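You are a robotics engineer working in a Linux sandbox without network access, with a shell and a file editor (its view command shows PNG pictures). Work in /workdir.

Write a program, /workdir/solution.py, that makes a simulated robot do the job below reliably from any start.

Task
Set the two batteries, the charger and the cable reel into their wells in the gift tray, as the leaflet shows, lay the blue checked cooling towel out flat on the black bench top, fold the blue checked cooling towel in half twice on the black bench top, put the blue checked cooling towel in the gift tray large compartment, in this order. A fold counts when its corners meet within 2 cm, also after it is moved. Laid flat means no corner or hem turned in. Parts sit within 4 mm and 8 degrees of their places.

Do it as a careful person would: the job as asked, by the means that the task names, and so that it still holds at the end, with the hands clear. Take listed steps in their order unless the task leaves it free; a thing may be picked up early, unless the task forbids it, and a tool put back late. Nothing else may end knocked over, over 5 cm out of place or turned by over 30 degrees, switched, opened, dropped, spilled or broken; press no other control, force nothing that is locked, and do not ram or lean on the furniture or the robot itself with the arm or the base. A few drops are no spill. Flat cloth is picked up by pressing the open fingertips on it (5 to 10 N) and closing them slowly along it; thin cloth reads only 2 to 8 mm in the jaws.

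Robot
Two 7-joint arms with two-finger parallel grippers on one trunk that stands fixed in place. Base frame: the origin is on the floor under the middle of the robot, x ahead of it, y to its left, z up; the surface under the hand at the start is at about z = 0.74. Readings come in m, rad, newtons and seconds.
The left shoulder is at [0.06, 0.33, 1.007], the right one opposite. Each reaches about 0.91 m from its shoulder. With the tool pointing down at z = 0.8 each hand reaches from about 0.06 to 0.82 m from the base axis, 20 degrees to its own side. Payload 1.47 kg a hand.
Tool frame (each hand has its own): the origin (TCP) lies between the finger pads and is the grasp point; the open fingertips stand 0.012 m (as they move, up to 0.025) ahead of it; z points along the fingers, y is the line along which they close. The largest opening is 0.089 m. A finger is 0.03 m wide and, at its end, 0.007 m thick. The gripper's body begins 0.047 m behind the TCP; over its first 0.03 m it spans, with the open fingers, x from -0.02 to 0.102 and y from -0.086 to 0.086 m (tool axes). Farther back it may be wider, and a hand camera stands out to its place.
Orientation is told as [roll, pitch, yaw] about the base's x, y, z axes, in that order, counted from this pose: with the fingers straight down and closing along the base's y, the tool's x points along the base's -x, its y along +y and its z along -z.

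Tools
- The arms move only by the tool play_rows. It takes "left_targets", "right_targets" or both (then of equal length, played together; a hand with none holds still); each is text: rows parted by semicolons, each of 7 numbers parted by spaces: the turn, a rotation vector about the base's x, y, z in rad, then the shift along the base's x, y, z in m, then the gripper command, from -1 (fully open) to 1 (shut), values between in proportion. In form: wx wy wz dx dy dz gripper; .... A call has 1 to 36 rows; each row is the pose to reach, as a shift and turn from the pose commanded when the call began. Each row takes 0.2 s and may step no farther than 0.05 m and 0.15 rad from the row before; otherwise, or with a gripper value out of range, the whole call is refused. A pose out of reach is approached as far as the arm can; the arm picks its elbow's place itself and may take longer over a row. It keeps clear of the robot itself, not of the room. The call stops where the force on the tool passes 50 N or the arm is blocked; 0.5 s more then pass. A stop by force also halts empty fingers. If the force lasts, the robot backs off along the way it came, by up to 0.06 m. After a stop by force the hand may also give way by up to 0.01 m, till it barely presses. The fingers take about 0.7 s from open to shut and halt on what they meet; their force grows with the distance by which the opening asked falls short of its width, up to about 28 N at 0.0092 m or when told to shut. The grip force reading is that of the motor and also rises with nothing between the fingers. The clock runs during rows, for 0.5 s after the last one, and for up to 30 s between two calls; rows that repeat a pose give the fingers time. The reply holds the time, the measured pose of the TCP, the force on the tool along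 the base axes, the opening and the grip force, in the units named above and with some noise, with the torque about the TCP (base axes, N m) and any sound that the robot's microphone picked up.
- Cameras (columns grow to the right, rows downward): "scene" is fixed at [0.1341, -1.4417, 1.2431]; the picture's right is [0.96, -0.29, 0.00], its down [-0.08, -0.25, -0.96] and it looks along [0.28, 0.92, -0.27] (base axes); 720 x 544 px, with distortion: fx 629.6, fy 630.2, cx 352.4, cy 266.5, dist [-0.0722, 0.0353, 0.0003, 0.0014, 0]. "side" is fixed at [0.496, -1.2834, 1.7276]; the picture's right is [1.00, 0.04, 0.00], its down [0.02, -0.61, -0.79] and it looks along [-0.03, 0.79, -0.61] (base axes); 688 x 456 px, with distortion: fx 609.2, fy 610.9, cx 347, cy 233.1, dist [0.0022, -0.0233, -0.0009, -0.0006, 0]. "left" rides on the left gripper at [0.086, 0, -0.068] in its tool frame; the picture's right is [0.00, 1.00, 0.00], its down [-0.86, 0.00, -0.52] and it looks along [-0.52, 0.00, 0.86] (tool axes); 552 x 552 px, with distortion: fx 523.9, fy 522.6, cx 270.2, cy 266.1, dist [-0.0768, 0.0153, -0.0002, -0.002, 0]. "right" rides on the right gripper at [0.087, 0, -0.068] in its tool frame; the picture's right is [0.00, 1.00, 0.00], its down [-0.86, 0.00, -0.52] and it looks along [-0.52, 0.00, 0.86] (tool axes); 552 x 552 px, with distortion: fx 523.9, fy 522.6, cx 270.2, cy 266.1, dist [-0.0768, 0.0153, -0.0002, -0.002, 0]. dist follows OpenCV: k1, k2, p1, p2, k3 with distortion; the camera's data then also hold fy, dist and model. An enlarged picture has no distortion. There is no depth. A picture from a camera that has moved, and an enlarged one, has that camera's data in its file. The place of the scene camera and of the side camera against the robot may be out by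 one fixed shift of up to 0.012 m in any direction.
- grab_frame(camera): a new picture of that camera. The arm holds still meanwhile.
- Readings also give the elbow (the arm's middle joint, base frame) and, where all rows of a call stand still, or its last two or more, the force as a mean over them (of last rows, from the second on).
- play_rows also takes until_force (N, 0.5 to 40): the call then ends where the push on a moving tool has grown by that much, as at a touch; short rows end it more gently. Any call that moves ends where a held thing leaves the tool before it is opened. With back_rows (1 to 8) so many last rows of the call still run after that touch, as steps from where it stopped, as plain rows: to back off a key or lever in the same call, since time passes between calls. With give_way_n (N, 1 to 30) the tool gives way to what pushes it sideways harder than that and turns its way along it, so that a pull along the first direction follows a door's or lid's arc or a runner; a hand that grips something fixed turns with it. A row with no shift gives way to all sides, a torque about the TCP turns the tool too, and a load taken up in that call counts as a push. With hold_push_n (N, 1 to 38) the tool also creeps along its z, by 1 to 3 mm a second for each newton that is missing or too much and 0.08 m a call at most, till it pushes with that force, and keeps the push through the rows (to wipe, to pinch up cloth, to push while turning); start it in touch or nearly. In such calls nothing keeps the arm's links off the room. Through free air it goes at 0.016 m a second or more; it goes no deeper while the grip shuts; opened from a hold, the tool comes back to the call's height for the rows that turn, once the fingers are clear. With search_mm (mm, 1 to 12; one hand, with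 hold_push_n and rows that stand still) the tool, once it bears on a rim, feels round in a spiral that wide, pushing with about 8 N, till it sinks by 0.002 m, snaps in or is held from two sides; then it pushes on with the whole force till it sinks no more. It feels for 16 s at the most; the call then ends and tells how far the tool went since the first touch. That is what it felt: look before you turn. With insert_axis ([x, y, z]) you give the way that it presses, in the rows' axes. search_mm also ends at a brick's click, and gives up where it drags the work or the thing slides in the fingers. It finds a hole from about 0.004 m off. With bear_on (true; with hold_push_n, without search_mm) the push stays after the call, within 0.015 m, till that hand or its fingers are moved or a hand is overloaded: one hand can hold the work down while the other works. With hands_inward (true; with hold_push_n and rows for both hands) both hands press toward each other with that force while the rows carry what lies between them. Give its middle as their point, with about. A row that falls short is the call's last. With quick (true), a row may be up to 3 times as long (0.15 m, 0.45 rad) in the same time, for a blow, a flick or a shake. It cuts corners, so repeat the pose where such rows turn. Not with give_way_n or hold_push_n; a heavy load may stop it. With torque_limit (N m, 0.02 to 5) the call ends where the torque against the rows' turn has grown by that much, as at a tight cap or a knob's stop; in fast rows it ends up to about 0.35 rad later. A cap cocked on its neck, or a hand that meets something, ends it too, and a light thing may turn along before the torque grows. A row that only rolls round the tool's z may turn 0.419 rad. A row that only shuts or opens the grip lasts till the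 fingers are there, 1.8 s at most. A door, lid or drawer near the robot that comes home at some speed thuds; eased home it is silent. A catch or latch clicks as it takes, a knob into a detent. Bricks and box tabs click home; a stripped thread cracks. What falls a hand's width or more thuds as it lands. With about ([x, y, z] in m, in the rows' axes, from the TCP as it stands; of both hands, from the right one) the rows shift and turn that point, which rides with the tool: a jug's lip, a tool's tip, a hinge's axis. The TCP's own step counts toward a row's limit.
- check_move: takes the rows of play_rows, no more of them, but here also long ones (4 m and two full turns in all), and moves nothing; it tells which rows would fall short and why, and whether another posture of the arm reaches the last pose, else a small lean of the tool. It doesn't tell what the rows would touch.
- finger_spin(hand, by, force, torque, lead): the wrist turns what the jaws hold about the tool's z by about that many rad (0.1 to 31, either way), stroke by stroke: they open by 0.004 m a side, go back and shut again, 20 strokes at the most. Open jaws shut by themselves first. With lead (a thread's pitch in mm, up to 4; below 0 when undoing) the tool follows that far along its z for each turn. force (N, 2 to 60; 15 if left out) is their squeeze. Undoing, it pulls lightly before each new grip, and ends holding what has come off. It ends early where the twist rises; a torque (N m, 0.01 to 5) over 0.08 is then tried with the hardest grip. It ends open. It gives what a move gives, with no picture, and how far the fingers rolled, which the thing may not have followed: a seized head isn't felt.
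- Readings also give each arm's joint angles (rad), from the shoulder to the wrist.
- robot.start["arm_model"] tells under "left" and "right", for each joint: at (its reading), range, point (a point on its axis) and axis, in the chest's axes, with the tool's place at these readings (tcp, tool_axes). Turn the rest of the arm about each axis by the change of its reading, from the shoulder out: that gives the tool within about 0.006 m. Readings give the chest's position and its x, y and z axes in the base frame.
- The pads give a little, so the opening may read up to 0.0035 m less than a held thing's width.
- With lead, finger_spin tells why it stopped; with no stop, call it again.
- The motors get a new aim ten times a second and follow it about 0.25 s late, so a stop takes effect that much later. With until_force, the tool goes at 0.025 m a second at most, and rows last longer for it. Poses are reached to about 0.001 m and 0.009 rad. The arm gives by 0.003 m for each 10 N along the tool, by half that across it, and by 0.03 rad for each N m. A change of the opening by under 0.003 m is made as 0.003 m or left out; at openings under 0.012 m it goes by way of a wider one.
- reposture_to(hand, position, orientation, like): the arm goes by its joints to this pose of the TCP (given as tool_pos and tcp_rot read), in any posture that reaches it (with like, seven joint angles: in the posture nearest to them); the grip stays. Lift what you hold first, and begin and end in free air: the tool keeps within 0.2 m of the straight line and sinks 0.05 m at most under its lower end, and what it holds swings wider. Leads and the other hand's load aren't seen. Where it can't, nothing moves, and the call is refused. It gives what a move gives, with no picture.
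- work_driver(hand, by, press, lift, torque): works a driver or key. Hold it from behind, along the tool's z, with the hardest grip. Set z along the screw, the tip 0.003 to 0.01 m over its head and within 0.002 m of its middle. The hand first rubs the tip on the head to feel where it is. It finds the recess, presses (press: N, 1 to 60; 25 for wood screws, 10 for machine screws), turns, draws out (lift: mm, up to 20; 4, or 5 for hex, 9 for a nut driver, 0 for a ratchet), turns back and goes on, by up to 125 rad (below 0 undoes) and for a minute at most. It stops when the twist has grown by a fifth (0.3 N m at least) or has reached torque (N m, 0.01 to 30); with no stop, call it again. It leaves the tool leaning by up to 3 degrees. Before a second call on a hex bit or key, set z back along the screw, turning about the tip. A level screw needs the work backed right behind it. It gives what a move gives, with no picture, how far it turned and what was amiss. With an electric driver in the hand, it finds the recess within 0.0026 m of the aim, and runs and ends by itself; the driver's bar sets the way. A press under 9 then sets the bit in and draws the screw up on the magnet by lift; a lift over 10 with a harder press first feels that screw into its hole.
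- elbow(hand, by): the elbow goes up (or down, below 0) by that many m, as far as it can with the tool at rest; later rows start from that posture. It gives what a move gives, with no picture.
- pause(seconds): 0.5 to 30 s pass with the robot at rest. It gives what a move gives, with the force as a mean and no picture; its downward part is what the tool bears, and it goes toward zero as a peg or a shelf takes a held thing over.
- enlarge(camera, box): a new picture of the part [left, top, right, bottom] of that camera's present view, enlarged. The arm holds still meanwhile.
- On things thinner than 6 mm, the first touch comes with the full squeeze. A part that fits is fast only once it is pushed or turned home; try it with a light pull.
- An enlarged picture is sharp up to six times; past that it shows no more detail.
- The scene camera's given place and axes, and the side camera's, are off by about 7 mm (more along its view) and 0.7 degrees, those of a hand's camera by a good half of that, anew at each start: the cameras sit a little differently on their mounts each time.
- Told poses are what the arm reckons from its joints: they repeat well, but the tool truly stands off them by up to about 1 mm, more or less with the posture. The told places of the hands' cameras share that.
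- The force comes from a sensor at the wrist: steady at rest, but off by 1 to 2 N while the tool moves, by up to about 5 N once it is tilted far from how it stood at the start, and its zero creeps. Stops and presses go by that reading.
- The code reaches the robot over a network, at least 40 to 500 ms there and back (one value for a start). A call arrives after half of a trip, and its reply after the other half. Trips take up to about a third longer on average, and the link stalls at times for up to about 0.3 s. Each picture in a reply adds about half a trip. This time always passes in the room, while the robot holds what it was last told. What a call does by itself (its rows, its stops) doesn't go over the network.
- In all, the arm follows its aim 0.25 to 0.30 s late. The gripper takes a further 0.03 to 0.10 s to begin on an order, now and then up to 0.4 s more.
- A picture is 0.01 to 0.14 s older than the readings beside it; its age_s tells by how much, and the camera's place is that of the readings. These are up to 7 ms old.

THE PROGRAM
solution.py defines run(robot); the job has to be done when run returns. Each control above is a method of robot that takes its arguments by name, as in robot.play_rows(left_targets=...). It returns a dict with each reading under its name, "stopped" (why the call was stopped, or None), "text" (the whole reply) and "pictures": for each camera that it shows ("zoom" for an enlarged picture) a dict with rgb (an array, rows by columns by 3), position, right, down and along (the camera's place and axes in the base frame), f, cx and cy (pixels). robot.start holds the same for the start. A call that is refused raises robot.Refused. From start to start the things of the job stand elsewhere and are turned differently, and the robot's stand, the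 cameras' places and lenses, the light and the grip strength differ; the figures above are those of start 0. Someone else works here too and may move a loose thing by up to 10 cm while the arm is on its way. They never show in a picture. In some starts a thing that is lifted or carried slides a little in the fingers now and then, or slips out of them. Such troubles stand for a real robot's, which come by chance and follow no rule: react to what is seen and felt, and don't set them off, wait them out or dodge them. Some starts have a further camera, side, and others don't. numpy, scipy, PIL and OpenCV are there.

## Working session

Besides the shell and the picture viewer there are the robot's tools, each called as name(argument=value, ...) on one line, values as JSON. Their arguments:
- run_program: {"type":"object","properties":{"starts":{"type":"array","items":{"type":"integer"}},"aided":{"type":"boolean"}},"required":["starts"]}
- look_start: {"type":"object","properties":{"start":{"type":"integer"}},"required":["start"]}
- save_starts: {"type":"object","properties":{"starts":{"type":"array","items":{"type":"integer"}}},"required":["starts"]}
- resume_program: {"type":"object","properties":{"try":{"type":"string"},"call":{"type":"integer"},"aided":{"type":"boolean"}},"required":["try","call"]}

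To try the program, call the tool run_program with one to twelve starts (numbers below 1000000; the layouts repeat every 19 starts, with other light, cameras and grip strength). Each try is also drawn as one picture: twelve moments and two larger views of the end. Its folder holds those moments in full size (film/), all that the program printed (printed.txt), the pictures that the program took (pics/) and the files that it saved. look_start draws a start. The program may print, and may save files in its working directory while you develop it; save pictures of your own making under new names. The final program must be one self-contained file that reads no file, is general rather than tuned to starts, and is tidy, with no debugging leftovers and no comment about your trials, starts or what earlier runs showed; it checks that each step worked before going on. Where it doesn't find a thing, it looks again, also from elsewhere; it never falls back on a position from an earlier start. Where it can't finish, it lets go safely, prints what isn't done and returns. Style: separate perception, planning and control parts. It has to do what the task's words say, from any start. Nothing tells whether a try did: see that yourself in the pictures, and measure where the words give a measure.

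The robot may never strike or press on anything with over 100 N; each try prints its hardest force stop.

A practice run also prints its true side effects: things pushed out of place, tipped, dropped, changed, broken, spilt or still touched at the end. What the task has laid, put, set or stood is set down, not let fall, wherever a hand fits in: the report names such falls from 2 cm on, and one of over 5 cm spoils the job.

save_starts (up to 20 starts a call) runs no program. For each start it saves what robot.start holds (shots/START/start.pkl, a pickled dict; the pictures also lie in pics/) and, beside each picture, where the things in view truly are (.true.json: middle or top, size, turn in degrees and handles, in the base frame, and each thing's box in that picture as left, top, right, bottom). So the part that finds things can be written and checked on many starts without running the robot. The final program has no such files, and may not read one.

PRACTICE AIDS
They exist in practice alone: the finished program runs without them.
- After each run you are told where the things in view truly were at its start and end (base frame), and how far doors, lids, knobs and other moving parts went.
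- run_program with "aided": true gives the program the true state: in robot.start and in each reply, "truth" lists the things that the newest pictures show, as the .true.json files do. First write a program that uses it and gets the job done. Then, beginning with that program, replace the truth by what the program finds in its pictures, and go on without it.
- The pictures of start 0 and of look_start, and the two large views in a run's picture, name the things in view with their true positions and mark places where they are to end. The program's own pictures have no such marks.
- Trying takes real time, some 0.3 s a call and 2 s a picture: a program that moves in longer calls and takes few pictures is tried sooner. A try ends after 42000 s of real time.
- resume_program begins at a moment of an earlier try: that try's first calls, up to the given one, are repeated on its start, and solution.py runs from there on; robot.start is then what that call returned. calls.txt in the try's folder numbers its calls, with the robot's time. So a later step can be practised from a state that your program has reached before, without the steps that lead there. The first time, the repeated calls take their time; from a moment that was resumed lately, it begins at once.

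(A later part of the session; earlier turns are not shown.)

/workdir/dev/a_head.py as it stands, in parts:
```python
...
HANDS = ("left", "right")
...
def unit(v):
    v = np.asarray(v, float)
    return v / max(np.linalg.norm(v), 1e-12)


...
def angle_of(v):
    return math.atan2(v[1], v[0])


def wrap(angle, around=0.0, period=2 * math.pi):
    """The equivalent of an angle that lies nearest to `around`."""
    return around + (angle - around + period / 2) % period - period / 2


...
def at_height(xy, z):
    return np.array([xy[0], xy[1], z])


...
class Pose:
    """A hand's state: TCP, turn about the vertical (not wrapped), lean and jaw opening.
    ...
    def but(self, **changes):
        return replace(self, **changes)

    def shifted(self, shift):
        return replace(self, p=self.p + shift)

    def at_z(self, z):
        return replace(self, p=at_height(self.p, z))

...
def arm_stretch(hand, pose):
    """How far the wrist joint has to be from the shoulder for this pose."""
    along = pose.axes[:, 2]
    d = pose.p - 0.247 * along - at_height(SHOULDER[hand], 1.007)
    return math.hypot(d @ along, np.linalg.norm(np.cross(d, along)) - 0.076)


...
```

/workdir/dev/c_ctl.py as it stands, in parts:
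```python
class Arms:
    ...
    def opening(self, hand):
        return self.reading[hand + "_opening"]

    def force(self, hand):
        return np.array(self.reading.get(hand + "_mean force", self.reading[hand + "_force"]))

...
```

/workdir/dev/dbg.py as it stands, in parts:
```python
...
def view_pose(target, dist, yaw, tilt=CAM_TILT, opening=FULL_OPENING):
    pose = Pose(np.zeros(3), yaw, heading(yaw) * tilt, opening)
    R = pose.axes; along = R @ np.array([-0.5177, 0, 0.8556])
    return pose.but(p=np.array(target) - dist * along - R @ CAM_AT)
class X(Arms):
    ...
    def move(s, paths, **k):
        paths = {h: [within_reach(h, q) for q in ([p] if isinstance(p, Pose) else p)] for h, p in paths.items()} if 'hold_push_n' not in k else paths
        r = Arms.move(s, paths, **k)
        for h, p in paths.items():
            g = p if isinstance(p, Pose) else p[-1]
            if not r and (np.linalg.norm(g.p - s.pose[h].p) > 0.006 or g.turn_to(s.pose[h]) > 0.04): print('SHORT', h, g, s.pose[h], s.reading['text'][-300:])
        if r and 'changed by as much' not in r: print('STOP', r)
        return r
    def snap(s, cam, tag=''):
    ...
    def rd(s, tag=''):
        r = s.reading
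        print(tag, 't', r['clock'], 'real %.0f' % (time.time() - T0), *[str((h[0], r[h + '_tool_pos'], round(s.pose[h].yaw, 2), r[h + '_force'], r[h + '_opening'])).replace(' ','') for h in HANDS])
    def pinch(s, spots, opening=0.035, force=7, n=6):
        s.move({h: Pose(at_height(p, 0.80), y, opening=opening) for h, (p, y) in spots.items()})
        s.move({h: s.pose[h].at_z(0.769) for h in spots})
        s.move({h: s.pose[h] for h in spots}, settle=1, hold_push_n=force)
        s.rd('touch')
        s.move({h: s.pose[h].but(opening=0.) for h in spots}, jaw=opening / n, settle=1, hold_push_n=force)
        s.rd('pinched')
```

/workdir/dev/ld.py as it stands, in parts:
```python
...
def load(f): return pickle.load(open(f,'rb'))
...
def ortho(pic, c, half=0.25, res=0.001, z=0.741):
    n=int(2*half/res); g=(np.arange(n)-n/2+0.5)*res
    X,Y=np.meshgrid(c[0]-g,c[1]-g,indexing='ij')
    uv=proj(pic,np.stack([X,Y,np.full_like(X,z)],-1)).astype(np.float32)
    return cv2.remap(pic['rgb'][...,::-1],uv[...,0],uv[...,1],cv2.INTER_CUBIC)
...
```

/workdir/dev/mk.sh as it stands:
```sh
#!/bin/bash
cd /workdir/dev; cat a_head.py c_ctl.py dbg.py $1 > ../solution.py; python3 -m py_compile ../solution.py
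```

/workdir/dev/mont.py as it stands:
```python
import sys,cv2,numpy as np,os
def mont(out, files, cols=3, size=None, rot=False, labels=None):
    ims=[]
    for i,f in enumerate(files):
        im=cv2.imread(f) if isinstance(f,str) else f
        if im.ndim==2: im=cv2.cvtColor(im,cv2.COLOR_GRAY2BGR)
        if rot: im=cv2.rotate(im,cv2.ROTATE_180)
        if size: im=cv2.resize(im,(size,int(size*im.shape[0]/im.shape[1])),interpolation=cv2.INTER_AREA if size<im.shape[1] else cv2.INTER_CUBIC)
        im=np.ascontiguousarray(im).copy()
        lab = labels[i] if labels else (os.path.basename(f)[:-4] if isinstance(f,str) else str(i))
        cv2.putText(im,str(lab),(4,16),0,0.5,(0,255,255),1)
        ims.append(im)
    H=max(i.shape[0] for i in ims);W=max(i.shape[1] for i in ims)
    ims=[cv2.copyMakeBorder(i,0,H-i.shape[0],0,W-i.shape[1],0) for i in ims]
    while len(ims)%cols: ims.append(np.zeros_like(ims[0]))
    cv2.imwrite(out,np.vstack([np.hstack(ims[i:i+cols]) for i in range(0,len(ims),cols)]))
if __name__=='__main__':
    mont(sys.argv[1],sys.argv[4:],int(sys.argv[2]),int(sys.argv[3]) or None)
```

resume_program(try="007_start18", call=25, aided=true)

```text
start 18: the program ran to its end; ended at 129 s after 30 calls; force stops 0; side effects: none; picture: runs/008_start18/film.png
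truly, at the start (base frame, m): gift battery middle [0.581, -0.198, 0.749], turned -75.0 degrees; gift battery middle [0.354, -0.401, 0.749], turned 2.0 degrees; charger middle [0.384, -0.48, 0.751], turned 60.0 degrees; cable reel middle [0.451, -0.26, 0.749], turned 124.0 degrees; blue checked cooling towel middle [0.544, 0.193, 0.755], its own corners [[0.497, 0.253, 0.741], [0.434, 0.2, 0.741], [0.674, 0.188, 0.741], [0.699, 0.255, 0.741]], 31% lying open; black bench top top [0.67, -0.17, 0.74], turned 90.0 degrees; gift tray large compartment top [0.56, -0.441, 0.744], turned -90.0 degrees; gift tray middle [0.56, -0.49, 0.755], turned -90.0 degrees
truly, at the end (base frame, m): gift battery middle [0.582, -0.202, 0.75], turned -75.0 degrees; gift battery middle [0.354, -0.401, 0.749], turned 2.0 degrees; charger middle [0.384, -0.48, 0.751], turned 60.0 degrees; cable reel middle [0.451, -0.26, 0.749], turned 124.0 degrees; blue checked cooling towel middle [0.61, -0.043, 0.745], its own corners [[0.469, -0.141, 0.741], [0.683, -0.243, 0.763], [0.461, 0.007, 0.746], [0.656, 0.177, 0.746]], 54% lying open; black bench top top [0.67, -0.17, 0.74], turned 90.0 degrees; gift tray large compartment top [0.56, -0.441, 0.744], turned -90.0 degrees; gift tray middle [0.56, -0.49, 0.755], turned -90.0 degrees
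```

```bash
cd /workdir; ls runs | tail -2; cat runs/008*/log.txt; python3 dev/ld.py 5 360 'runs/008*/snap*'
```

```text
007_start18
008_start18
  snap 0 left  0.776 [[0.462,-0.146,0.741],[0.624,-0.235,0.741],[0.454,-0.001,0.744],[0.652,0.175,0.747]] 0.51
  snap 1 right  0.776 [[0.462,-0.146,0.741],[0.624,-0.235,0.741],[0.454,-0.001,0.744],[0.652,0.175,0.747]] 0.51
touch t 85.8 real 245 ('l',[0.6386,0.1486,0.7677],2.68,[-3.7,0.9,7.9],0.0248) ('r',[0.4875,-0.1406,0.7669],-4.51,[-1.6,-0.2,5.3],0.0248)
pinched t 94.0 real 274 ('l',[0.6396,0.1473,0.7668],2.68,[-0.9,-0.3,7.0],0.0) ('r',[0.4897,-0.1397,0.7662],-4.51,[0.9,1.2,6.0],0.0)
  snap 2 left  0.773 [[0.479,-0.142,0.741],[0.686,-0.245,0.761],[0.461,0.007,0.746],[0.655,0.173,0.746]] 0.53
  snap 3 right  0.773 [[0.479,-0.142,0.741],[0.686,-0.245,0.761],[0.461,0.007,0.746],[0.655,0.173,0.746]] 0.53
STOP stopped in row 3 (left hand): the held thing left the tool; the commanded pose is now the measured one
up t 100.7 real 288 ('l',[0.3696,0.2452,1.0804],4.0,[-0.2,-0.2,0.2],0.0) ('r',[0.37,-0.0653,1.0809],-4.0,[0.2,0.2,-0.2],0.0)
stretch 0.320 t 102.3 real 289 ('l',[0.3704,0.2491,1.0799],4.0,[-0.1,-0.1,0.0],0.0) ('r',[0.3704,-0.07,1.079],-4.0,[-0.1,0.2,-0.3],0.0)
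stretch 0.330 t 103.8 real 290 ('l',[0.3704,0.2552,1.0797],4.01,[-0.1,-0.1,0.2],0.0) ('r',[0.3694,-0.0746,1.08],-4.0,[0.1,0.2,-0.4],0.0)
stretch 0.340 t 105.5 real 291 ('l',[0.3699,0.2606,1.0798],4.0,[-0.4,0.0,0.1],0.0) ('r',[0.3703,-0.0799,1.0802],-4.0,[0.0,0.2,-0.2],0.0)
stretch 0.350 t 107.2 real 291 ('l',[0.3699,0.265,1.0797],4.0,[0.1,0.1,-0.2],0.0) ('r',[0.3702,-0.0847,1.08],-4.0,[-0.2,0.4,0.2],0.0)
stretch 0.360 t 108.8 real 293 ('l',[0.3699,0.269,1.0803],4.01,[-0.1,0.2,0.2],0.0) ('r',[0.3695,-0.0908,1.0803],-4.0,[-0.1,0.3,-0.1],0.0)
stretch 0.370 t 110.4 real 294 ('l',[0.3699,0.2756,1.0803],4.0,[-0.1,0.0,0.2],0.0) ('r',[0.3703,-0.0949,1.0802],-4.0,[-0.1,0.4,0.1],0.0)
stretch 0.380 t 112.0 real 295 ('l',[0.3702,0.2803,1.08],4.0,[-0.1,0.0,0.1],0.0) ('r',[0.3701,-0.0994,1.0796],-4.0,[0.0,0.1,-0.4],0.0)
stretch 0.390 t 113.5 real 295 ('l',[0.3693,0.2848,1.0802],4.0,[0.0,-0.3,0.3],0.0) ('r',[0.3701,-0.1054,1.0796],-4.0,[0.1,0.3,0.0],0.0)
  snap 4 side  0.77 [[0.468,-0.141,0.741],[0.684,-0.245,0.762],[0.461,0.007,0.746],[0.656,0.177,0.746]] 0.54
laid t 118.5 real 300 ('l',[0.6398,0.2799,0.7713],4.0,[-0.2,0.1,-0.2],0.0) ('r',[0.6393,-0.1,0.7717],-4.0,[-0.5,0.3,-0.5],0.0)
  snap 5 left  0.768 [[0.468,-0.141,0.741],[0.685,-0.245,0.762],[0.461,0.007,0.746],[0.656,0.177,0.746]] 0.54
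  snap 6 right  0.768 [[0.468,-0.141,0.741],[0.685,-0.245,0.762],[0.461,0.007,0.746],[0.656,0.177,0.746]] 0.54
  snap 7 left  0.768 [[0.469,-0.141,0.741],[0.683,-0.243,0.763],[0.461,0.007,0.746],[0.656,0.177,0.746]] 0.54
  snap 8 side  0.768 [[0.469,-0.141,0.741],[0.683,-0.243,0.763],[0.461,0.007,0.746],[0.656,0.177,0.746]] 0.54
```

View /workdir/v/a.jpg

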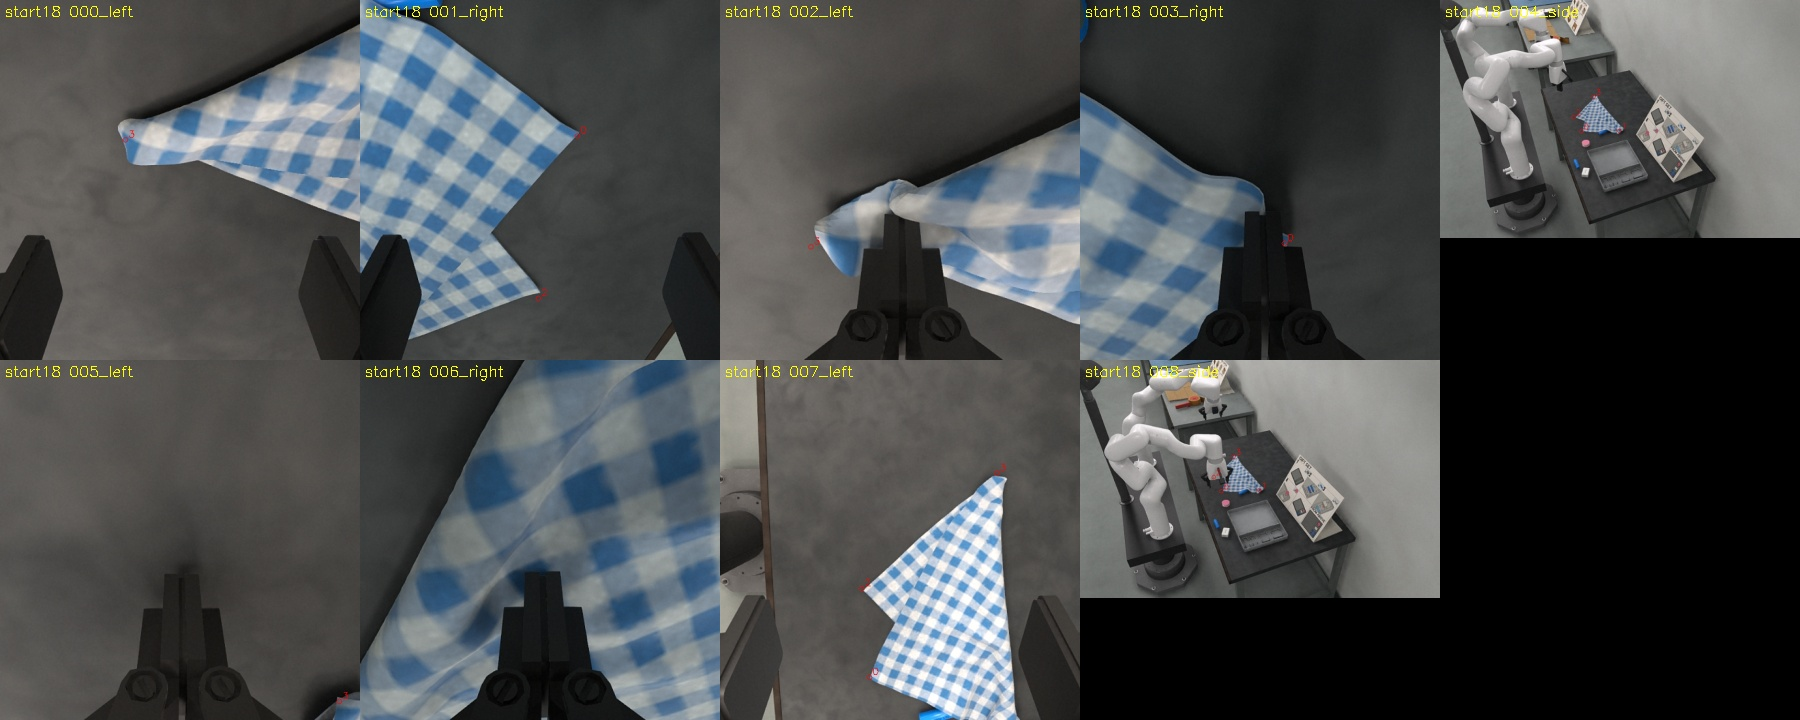

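```bash
cd /workdir; cat > dev/e1.py <<'EOF'
def run(robot):
    a = X(robot)
    bx, by = 0.67, -0.17
    cs = np.array([[0.462,-0.146,0.741],[0.658,-0.235,0.76],[0.454,-0.001,0.744],[0.652,0.175,0.746]])
    a.move({'right': a.pose['right'].but(opening=0.04)})
    a.move({'right': a.pose['right'].at_z(0.9)})
    i3 = unit([-0.45, -0.9]); i0 = unit([0.95, 0.2])
    sp = {'left': (cs[3][:2] + i3 * 0.012, wrap(angle_of(i3), math.pi, math.pi)), 'right': (cs[0][:2] + i0 * 0.02, wrap(angle_of(i0) + math.pi / 2, -4.0, math.pi))}
    a.move({h: Pose(at_height(p, 0.86), y) for h, (p, y) in sp.items()})
    a.pinch(sp, opening=0.05, n=10)
    a.snap('left'); a.snap('right')
    yc = by + 0.26; d = 0.31
    a.move({h: a.pose[h].at_z(0.9) for h in HANDS}); a.rd('lift')
    if min(a.opening(h) for h in HANDS) < 0.0003: return
    yl, yr = a.pose['left'].yaw, a.pose['right'].yaw
    def both(x, z, d, lean=0): return {'left': Pose([x, yc + d / 2, z], yl + 0.5, (lean, 0), 0), 'right': Pose([x, yc - d / 2, z], yr + 0.5, (lean, 0), 0)}
    a.move(both(bx - 0.3, 1.08, d), step=0.03); a.rd('up')
    for k in range(8):
        d += 0.01
        r = a.move(both(bx - 0.3, 1.08, d), settle=2); a.rd('stretch %.3f' % d)
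        if abs(a.force('left')[1] - a.force('right')[1]) > 3: break
    d -= 0.01
    a.snap('side')
    ps = [both(bx - 0.3, 1.0, d), both(bx - 0.17, 0.85, d), both(bx - 0.03, 0.772, d)]
    a.move({h: [p[h] for p in ps] for h in HANDS}, step=0.03); a.rd('laid')
    a.snap('left'); a.snap('right')
    a.move({h: a.pose[h].but(opening=0.04) for h in HANDS}, jaw=0.015)
    a.move({h: a.pose[h].at_z(0.9) for h in HANDS})
    a.move({'left': view_pose([bx - 0.16, yc, 0.74], 0.5, math.pi * 1.5, 0.4), 'right': Pose([0.4, -0.35, 1.0], -4.7)})
    a.snap('left'); a.snap('side')
EOF
dev/mk.sh e1.py
```

```text
(no output)
```

resume_program(try="007_start18", call=25, aided=true)

```text
start 18: the program ran to its end; ended at 122 s after 25 calls; force stops 0; side effects: none; picture: runs/009_start18/film.png
truly, at the start (base frame, m): gift battery middle [0.581, -0.198, 0.749], turned -75.0 degrees; gift battery middle [0.354, -0.401, 0.749], turned 2.0 degrees; charger middle [0.384, -0.48, 0.751], turned 60.0 degrees; cable reel middle [0.451, -0.26, 0.749], turned 124.0 degrees; blue checked cooling towel middle [0.544, 0.193, 0.755], its own corners [[0.497, 0.253, 0.741], [0.434, 0.2, 0.741], [0.674, 0.188, 0.741], [0.699, 0.255, 0.741]], 31% lying open; black bench top top [0.67, -0.17, 0.74], turned 90.0 degrees; gift tray large compartment top [0.56, -0.441, 0.744], turned -90.0 degrees; gift tray middle [0.56, -0.49, 0.755], turned -90.0 degrees
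truly, at the end (base frame, m): gift battery middle [0.579, -0.19, 0.75], turned -75.0 degrees; gift battery middle [0.354, -0.401, 0.749], turned 2.0 degrees; charger middle [0.384, -0.48, 0.751], turned 60.0 degrees; cable reel middle [0.451, -0.26, 0.749], turned 124.0 degrees; blue checked cooling towel middle [0.536, 0.098, 0.743], its own corners [[0.628, -0.092, 0.768], [0.39, -0.08, 0.741], [0.407, 0.249, 0.744], [0.639, 0.268, 0.753]], 80% lying open; black bench top top [0.67, -0.17, 0.74], turned 90.0 degrees; gift tray large compartment top [0.56, -0.441, 0.744], turned -90.0 degrees; gift tray middle [0.56, -0.49, 0.755], turned -90.0 degrees
```

```bash
cd /workdir; cat runs/009*/log.txt; python3 dev/ld.py 4 400 'runs/009*/snap*'
```

```text
touch t 83.1 real 28 ('l',[0.6466,0.1645,0.7631],4.25,[-0.2,-0.2,0.3],0.05) ('r',[0.4823,-0.1414,0.7642],-4.5,[-0.4,-0.1,2.5],0.05)
pinched t 91.3 real 55 ('l',[0.6474,0.1645,0.7647],4.25,[-1.7,0.2,7.1],0.0022) ('r',[0.4844,-0.1414,0.7667],-4.5,[1.9,0.3,6.7],0.0058)
  snap 0 left  0.779 [[0.482,-0.138,0.748],[0.613,-0.235,0.742],[0.455,0.0,0.744],[0.647,0.165,0.763]] 0.5
  snap 1 right  0.779 [[0.482,-0.138,0.748],[0.613,-0.235,0.742],[0.455,0.0,0.744],[0.647,0.165,0.763]] 0.5
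lift t 94.6 real 67 ('l',[0.6466,0.1645,0.8963],4.25,[-0.3,-0.1,0.0],0.0022) ('r',[0.4806,-0.1418,0.8958],-4.5,[-0.1,0.5,-0.3],0.0022)
up t 98.0 real 78 ('l',[0.3696,0.245,1.0798],4.75,[0.3,0.1,-0.2],0.0022) ('r',[0.371,-0.0654,1.0799],-4.01,[0.4,0.1,-0.1],0.0022)
stretch 0.320 t 99.5 real 82 ('l',[0.3708,0.2502,1.0798],4.75,[-0.3,-0.1,0.0],0.0022) ('r',[0.3704,-0.07,1.0802],-4.01,[-0.1,0.0,-0.5],0.0022)
stretch 0.330 t 101.1 real 87 ('l',[0.3697,0.2549,1.0803],4.76,[-0.3,-0.3,-0.2],0.0022) ('r',[0.3694,-0.0743,1.0802],-4.0,[-0.1,0.4,-0.4],0.0022)
stretch 0.340 t 102.6 real 91 ('l',[0.3708,0.2593,1.0802],4.75,[-0.4,-0.1,0.0],0.0022) ('r',[0.3697,-0.0806,1.08],-4.01,[-0.1,0.3,-0.6],0.0022)
stretch 0.350 t 104.2 real 96 ('l',[0.3698,0.2653,1.08],4.75,[-0.1,-0.4,-0.4],0.0022) ('r',[0.3707,-0.0849,1.0798],-4.0,[-0.2,0.4,-0.4],0.0022)
stretch 0.360 t 105.8 real 99 ('l',[0.3698,0.2699,1.0797],4.75,[-0.4,-1.6,-0.4],0.0022) ('r',[0.37,-0.09,1.0798],-4.01,[-0.2,2.0,-0.1],0.0022)
  snap 2 side  1.094 [[0.367,-0.087,1.061],[0.391,-0.075,0.805],[0.31,0.233,0.832],[0.369,0.27,1.078]] 0.14
laid t 110.9 real 115 ('l',[0.6403,0.265,0.7717],4.76,[-0.3,-0.1,-0.3],0.0022) ('r',[0.6405,-0.0848,0.7719],-4.0,[-0.3,0.6,0.2],0.0022)
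  snap 3 left  0.786 [[0.637,-0.083,0.753],[0.39,-0.08,0.741],[0.409,0.248,0.749],[0.639,0.266,0.77]] 0.77
  snap 4 right  0.786 [[0.637,-0.083,0.753],[0.39,-0.08,0.741],[0.409,0.247,0.746],[0.639,0.266,0.77]] 0.77
  snap 5 left  0.77 [[0.628,-0.092,0.768],[0.39,-0.08,0.741],[0.407,0.249,0.744],[0.639,0.268,0.753]] 0.8
  snap 6 side  0.77 [[0.628,-0.092,0.768],[0.39,-0.08,0.741],[0.407,0.249,0.744],[0.639,0.268,0.753]] 0.8
```

View /workdir/v/a.jpg

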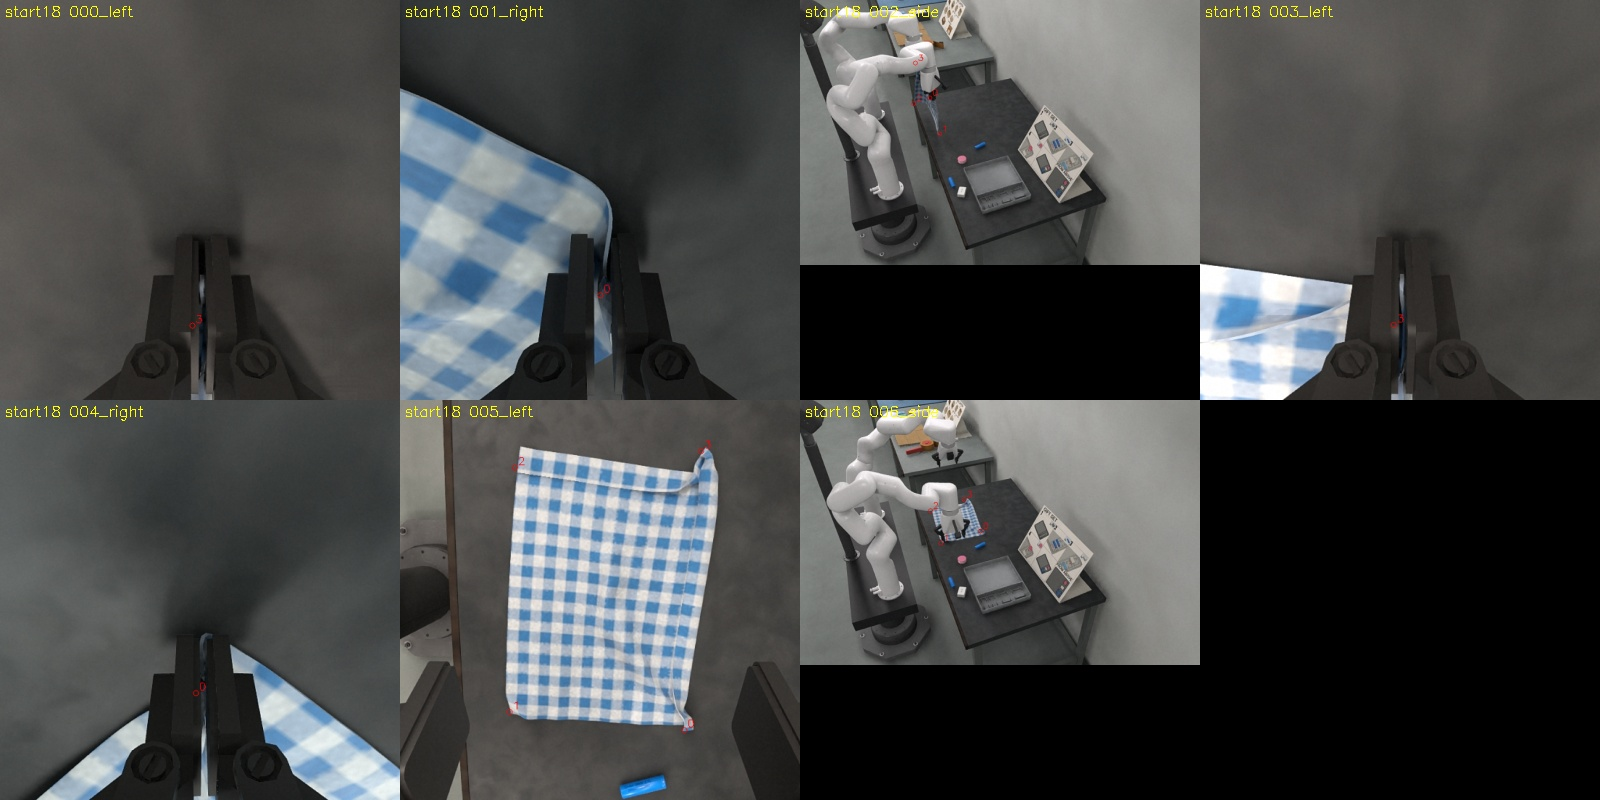

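```bash
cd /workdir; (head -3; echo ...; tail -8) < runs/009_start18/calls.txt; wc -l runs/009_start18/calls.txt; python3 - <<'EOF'
import sys; sys.path.insert(0,'dev')
from ld import *
p=load('runs/009_start18/snap_005_left.pkl'); a=ortho(p,[0.52,0.09],0.21,0.0005)
q=load('runs/009_start18/snap_001_right.pkl'); b=cv2.resize(q['rgb'][100:552,50:502,::-1],(840,840))
b=(255*(b/255.)**0.6).astype(np.uint8)
mont('v/a.jpg',[a,b],2)
EOF
```

```text
1 5.1 s play_rows
2 8.6 s play_rows
3 10.0 s play_rows
...
43 110.9 s play_rows
44 111.3 s grab_frame
45 112.0 s grab_frame
46 114.4 s play_rows
47 116.3 s play_rows
48 120.0 s play_rows
49 120.5 s grab_frame
50 121.2 s grab_frame
50 runs/009_start18/calls.txt
```

View /workdir/v/a.jpg

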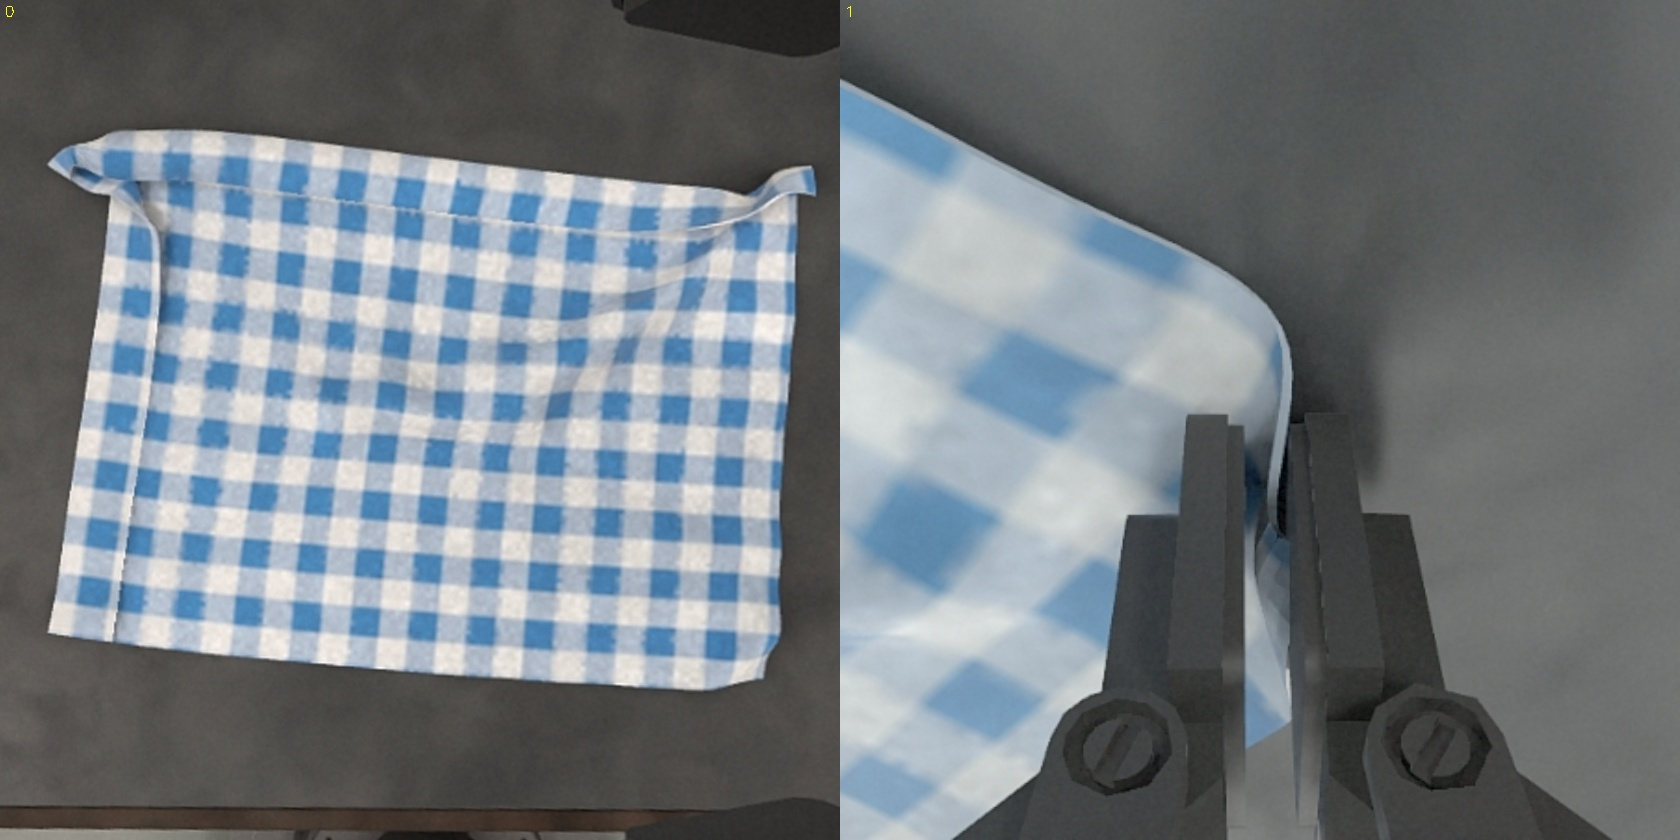

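```bash
cd /workdir
grep -E " (66.2|6[7-9]\.[0-9]) s" runs/007_start18/calls.txt
cat > dev/e1.py <<'EOF'
def run(robot):
    a = X(robot)
    bx, by = 0.67, -0.17
    cs = np.array([[0.462,-0.146,0.741],[0.658,-0.235,0.76],[0.454,-0.001,0.744],[0.652,0.175,0.746]])
    a.move({'right': a.pose['right'].but(opening=0.04)})
    a.move({'right': a.pose['right'].at_z(0.9)})
    i0 = unit([0.95, 0.2])
    sp = {'right': (cs[0][:2] + i0 * 0.012, wrap(angle_of(i0) + math.pi / 2, -4.0, math.pi))}
    a.move({h: Pose(at_height(p, 0.86), y) for h, (p, y) in sp.items()})
    a.pinch(sp, opening=0.045, n=10)
    a.snap('right')
    yc = by + 0.26; d = 0.33
    a.move({h: a.pose[h].at_z(0.9) for h in HANDS}); a.rd('lift')
    if min(a.opening(h) for h in HANDS) < 0.0003: return
    def both(x, z, d, fwd=0, out=0.6, dy=0): return {'left': Pose([x, yc + d / 2, z], 4.71 - dy, (fwd, out), 0), 'right': Pose([x, yc - d / 2, z], -4.71 + dy, (fwd, -out), 0)}
    a.move(both(bx - 0.34, 1.1, d), step=0.03); a.rd('up')
    for k in range(8):
        d += 0.01
        r = a.move(both(bx - 0.34, 1.1, d), settle=2); a.rd('stretch %.3f' % d)
        if abs(a.force('left')[1] - a.force('right')[1]) > 2: break
    d -= 0.008
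    a.snap('side'); a.snap('scene'); a.snap('left'); a.snap('right')
    ps = [both(bx - 0.34, 1.05, d), both(bx - 0.26, 1.02, d), both(bx - 0.13, 0.86, d, 0.2, 0.5, 0.3), both(bx + 0.01, 0.772, d, 0.35, 0.35, 0.7)]
    a.move({h: [p[h] for p in ps] for h in HANDS}, step=0.03); a.rd('laid')
    a.snap('left'); a.snap('right')
    a.move({h: a.pose[h].but(opening=0.025) for h in HANDS}, jaw=0.015)
    a.move({h: [a.pose[h].shifted([0.025, 0.025 * s, 0.01]), a.pose[h].shifted([0.025, 0.025 * s, 0.12])] for h, s in (('left', 1), ('right', -1))})
    a.move({'left': view_pose([bx - 0.14, yc, 0.74], 0.5, math.pi * 1.5, 0.4), 'right': Pose([0.4, -0.35, 1.0], -4.7)})
    a.snap('left')
EOF
dev/mk.sh e1.py
```

```text
23 66.2 s play_rows
24 68.1 s play_rows
```

resume_program(try="007_start18", call=23, aided=true)

```text
start 18: the program ran to its end; ended at 111 s after 22 calls; force stops 0; side effects: none; picture: runs/010_start18/film.png
truly, at the start (base frame, m): gift battery middle [0.581, -0.198, 0.749], turned -75.0 degrees; gift battery middle [0.354, -0.401, 0.749], turned 2.0 degrees; charger middle [0.384, -0.48, 0.751], turned 60.0 degrees; cable reel middle [0.451, -0.26, 0.749], turned 124.0 degrees; blue checked cooling towel middle [0.544, 0.193, 0.755], its own corners [[0.497, 0.253, 0.741], [0.434, 0.2, 0.741], [0.674, 0.188, 0.741], [0.699, 0.255, 0.741]], 31% lying open; black bench top top [0.67, -0.17, 0.74], turned 90.0 degrees; gift tray large compartment top [0.56, -0.441, 0.744], turned -90.0 degrees; gift tray middle [0.56, -0.49, 0.755], turned -90.0 degrees
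truly, at the end (base frame, m): gift battery middle [0.581, -0.198, 0.75], turned -75.0 degrees; gift battery middle [0.354, -0.401, 0.749], turned 2.0 degrees; charger middle [0.384, -0.48, 0.751], turned 60.0 degrees; cable reel middle [0.451, -0.26, 0.749], turned 124.0 degrees; blue checked cooling towel middle [0.542, 0.086, 0.743], its own corners [[0.673, -0.08, 0.755], [0.421, -0.112, 0.741], [0.398, 0.281, 0.744], [0.678, 0.252, 0.748]], 88% lying open; black bench top top [0.67, -0.17, 0.74], turned 90.0 degrees; gift tray large compartment top [0.56, -0.441, 0.744], turned -90.0 degrees; gift tray middle [0.56, -0.49, 0.755], turned -90.0 degrees
```

```bash
cd /workdir; cut -c1-330 runs/010*/log.txt; python3 dev/ld.py 4 400 'runs/010*/snap*'
```

```text
touch t 77.1 real 217 ('l',[0.6502,0.1752,0.7846],3.14,[-0.5,-0.1,0.1],0.0022) ('r',[0.4741,-0.1427,0.7653],-4.51,[-0.6,-0.5,3.4],0.0454)
pinched t 85.3 real 249 ('l',[0.6502,0.1751,0.7846],3.14,[-0.8,-0.6,0.1],0.0022) ('r',[0.4765,-0.1424,0.7666],-4.51,[2.0,1.1,6.5],0.0036)
  snap 0 right  0.781 [[0.474,-0.138,0.741],[0.622,-0.224,0.749],[0.454,-0.001,0.744],[0.649,0.176,0.759]] 0.51
lift t 88.0 real 260 ('l',[0.6502,0.175,0.9005],3.14,[-0.3,-1.1,0.3],0.0022) ('r',[0.4741,-0.1422,0.8966],-4.51,[0.8,1.3,-0.4],0.0014)
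up t 92.3 real 275 ('l',[0.3294,0.2552,1.1005],4.71,[-0.4,0.3,-0.2],0.0022) ('r',[0.329,-0.0755,1.0992],-4.71,[-1.4,2.8,-0.7],0.0014)
stretch 0.340 t 93.9 real 280 ('l',[0.3302,0.26,1.0992],4.71,[-0.4,0.0,-0.3],0.0022) ('r',[0.3305,-0.08,1.0999],-4.71,[-1.6,2.7,-0.5],0.0014)
  snap 1 side  1.091 [[0.33,-0.061,1.081],[0.314,-0.104,0.829],[0.284,0.257,0.798],[0.33,0.244,1.079]] 0.21
  snap 2 scene  1.091 [[0.33,-0.061,1.081],[0.321,-0.104,0.829],[0.288,0.256,0.797],[0.33,0.244,1.079]] 0.2
  snap 3 left  1.091 [[0.33,-0.061,1.081],[0.319,-0.104,0.829],[0.285,0.255,0.797],[0.33,0.244,1.079]] 0.21
  snap 4 right  1.091 [[0.33,-0.061,1.081],[0.318,-0.104,0.829],[0.285,0.255,0.798],[0.33,0.244,1.079]] 0.21
laid t 101.3 real 308 ('l',[0.6803,0.2558,0.7717],4.01,[-0.3,0.3,-0.2],0.0022) ('r',[0.68,-0.0762,0.7725],-4.01,[-1.9,1.8,0.6],0.0022)
  snap 5 left  0.767 [[0.671,-0.063,0.752],[0.42,-0.112,0.741],[0.398,0.282,0.743],[0.672,0.247,0.75]] 0.87
  snap 6 right  0.767 [[0.671,-0.063,0.752],[0.42,-0.112,0.741],[0.398,0.282,0.743],[0.672,0.247,0.75]] 0.87
  snap 7 left  0.769 [[0.673,-0.08,0.755],[0.421,-0.112,0.741],[0.398,0.281,0.744],[0.678,0.252,0.748]] 0.88
```

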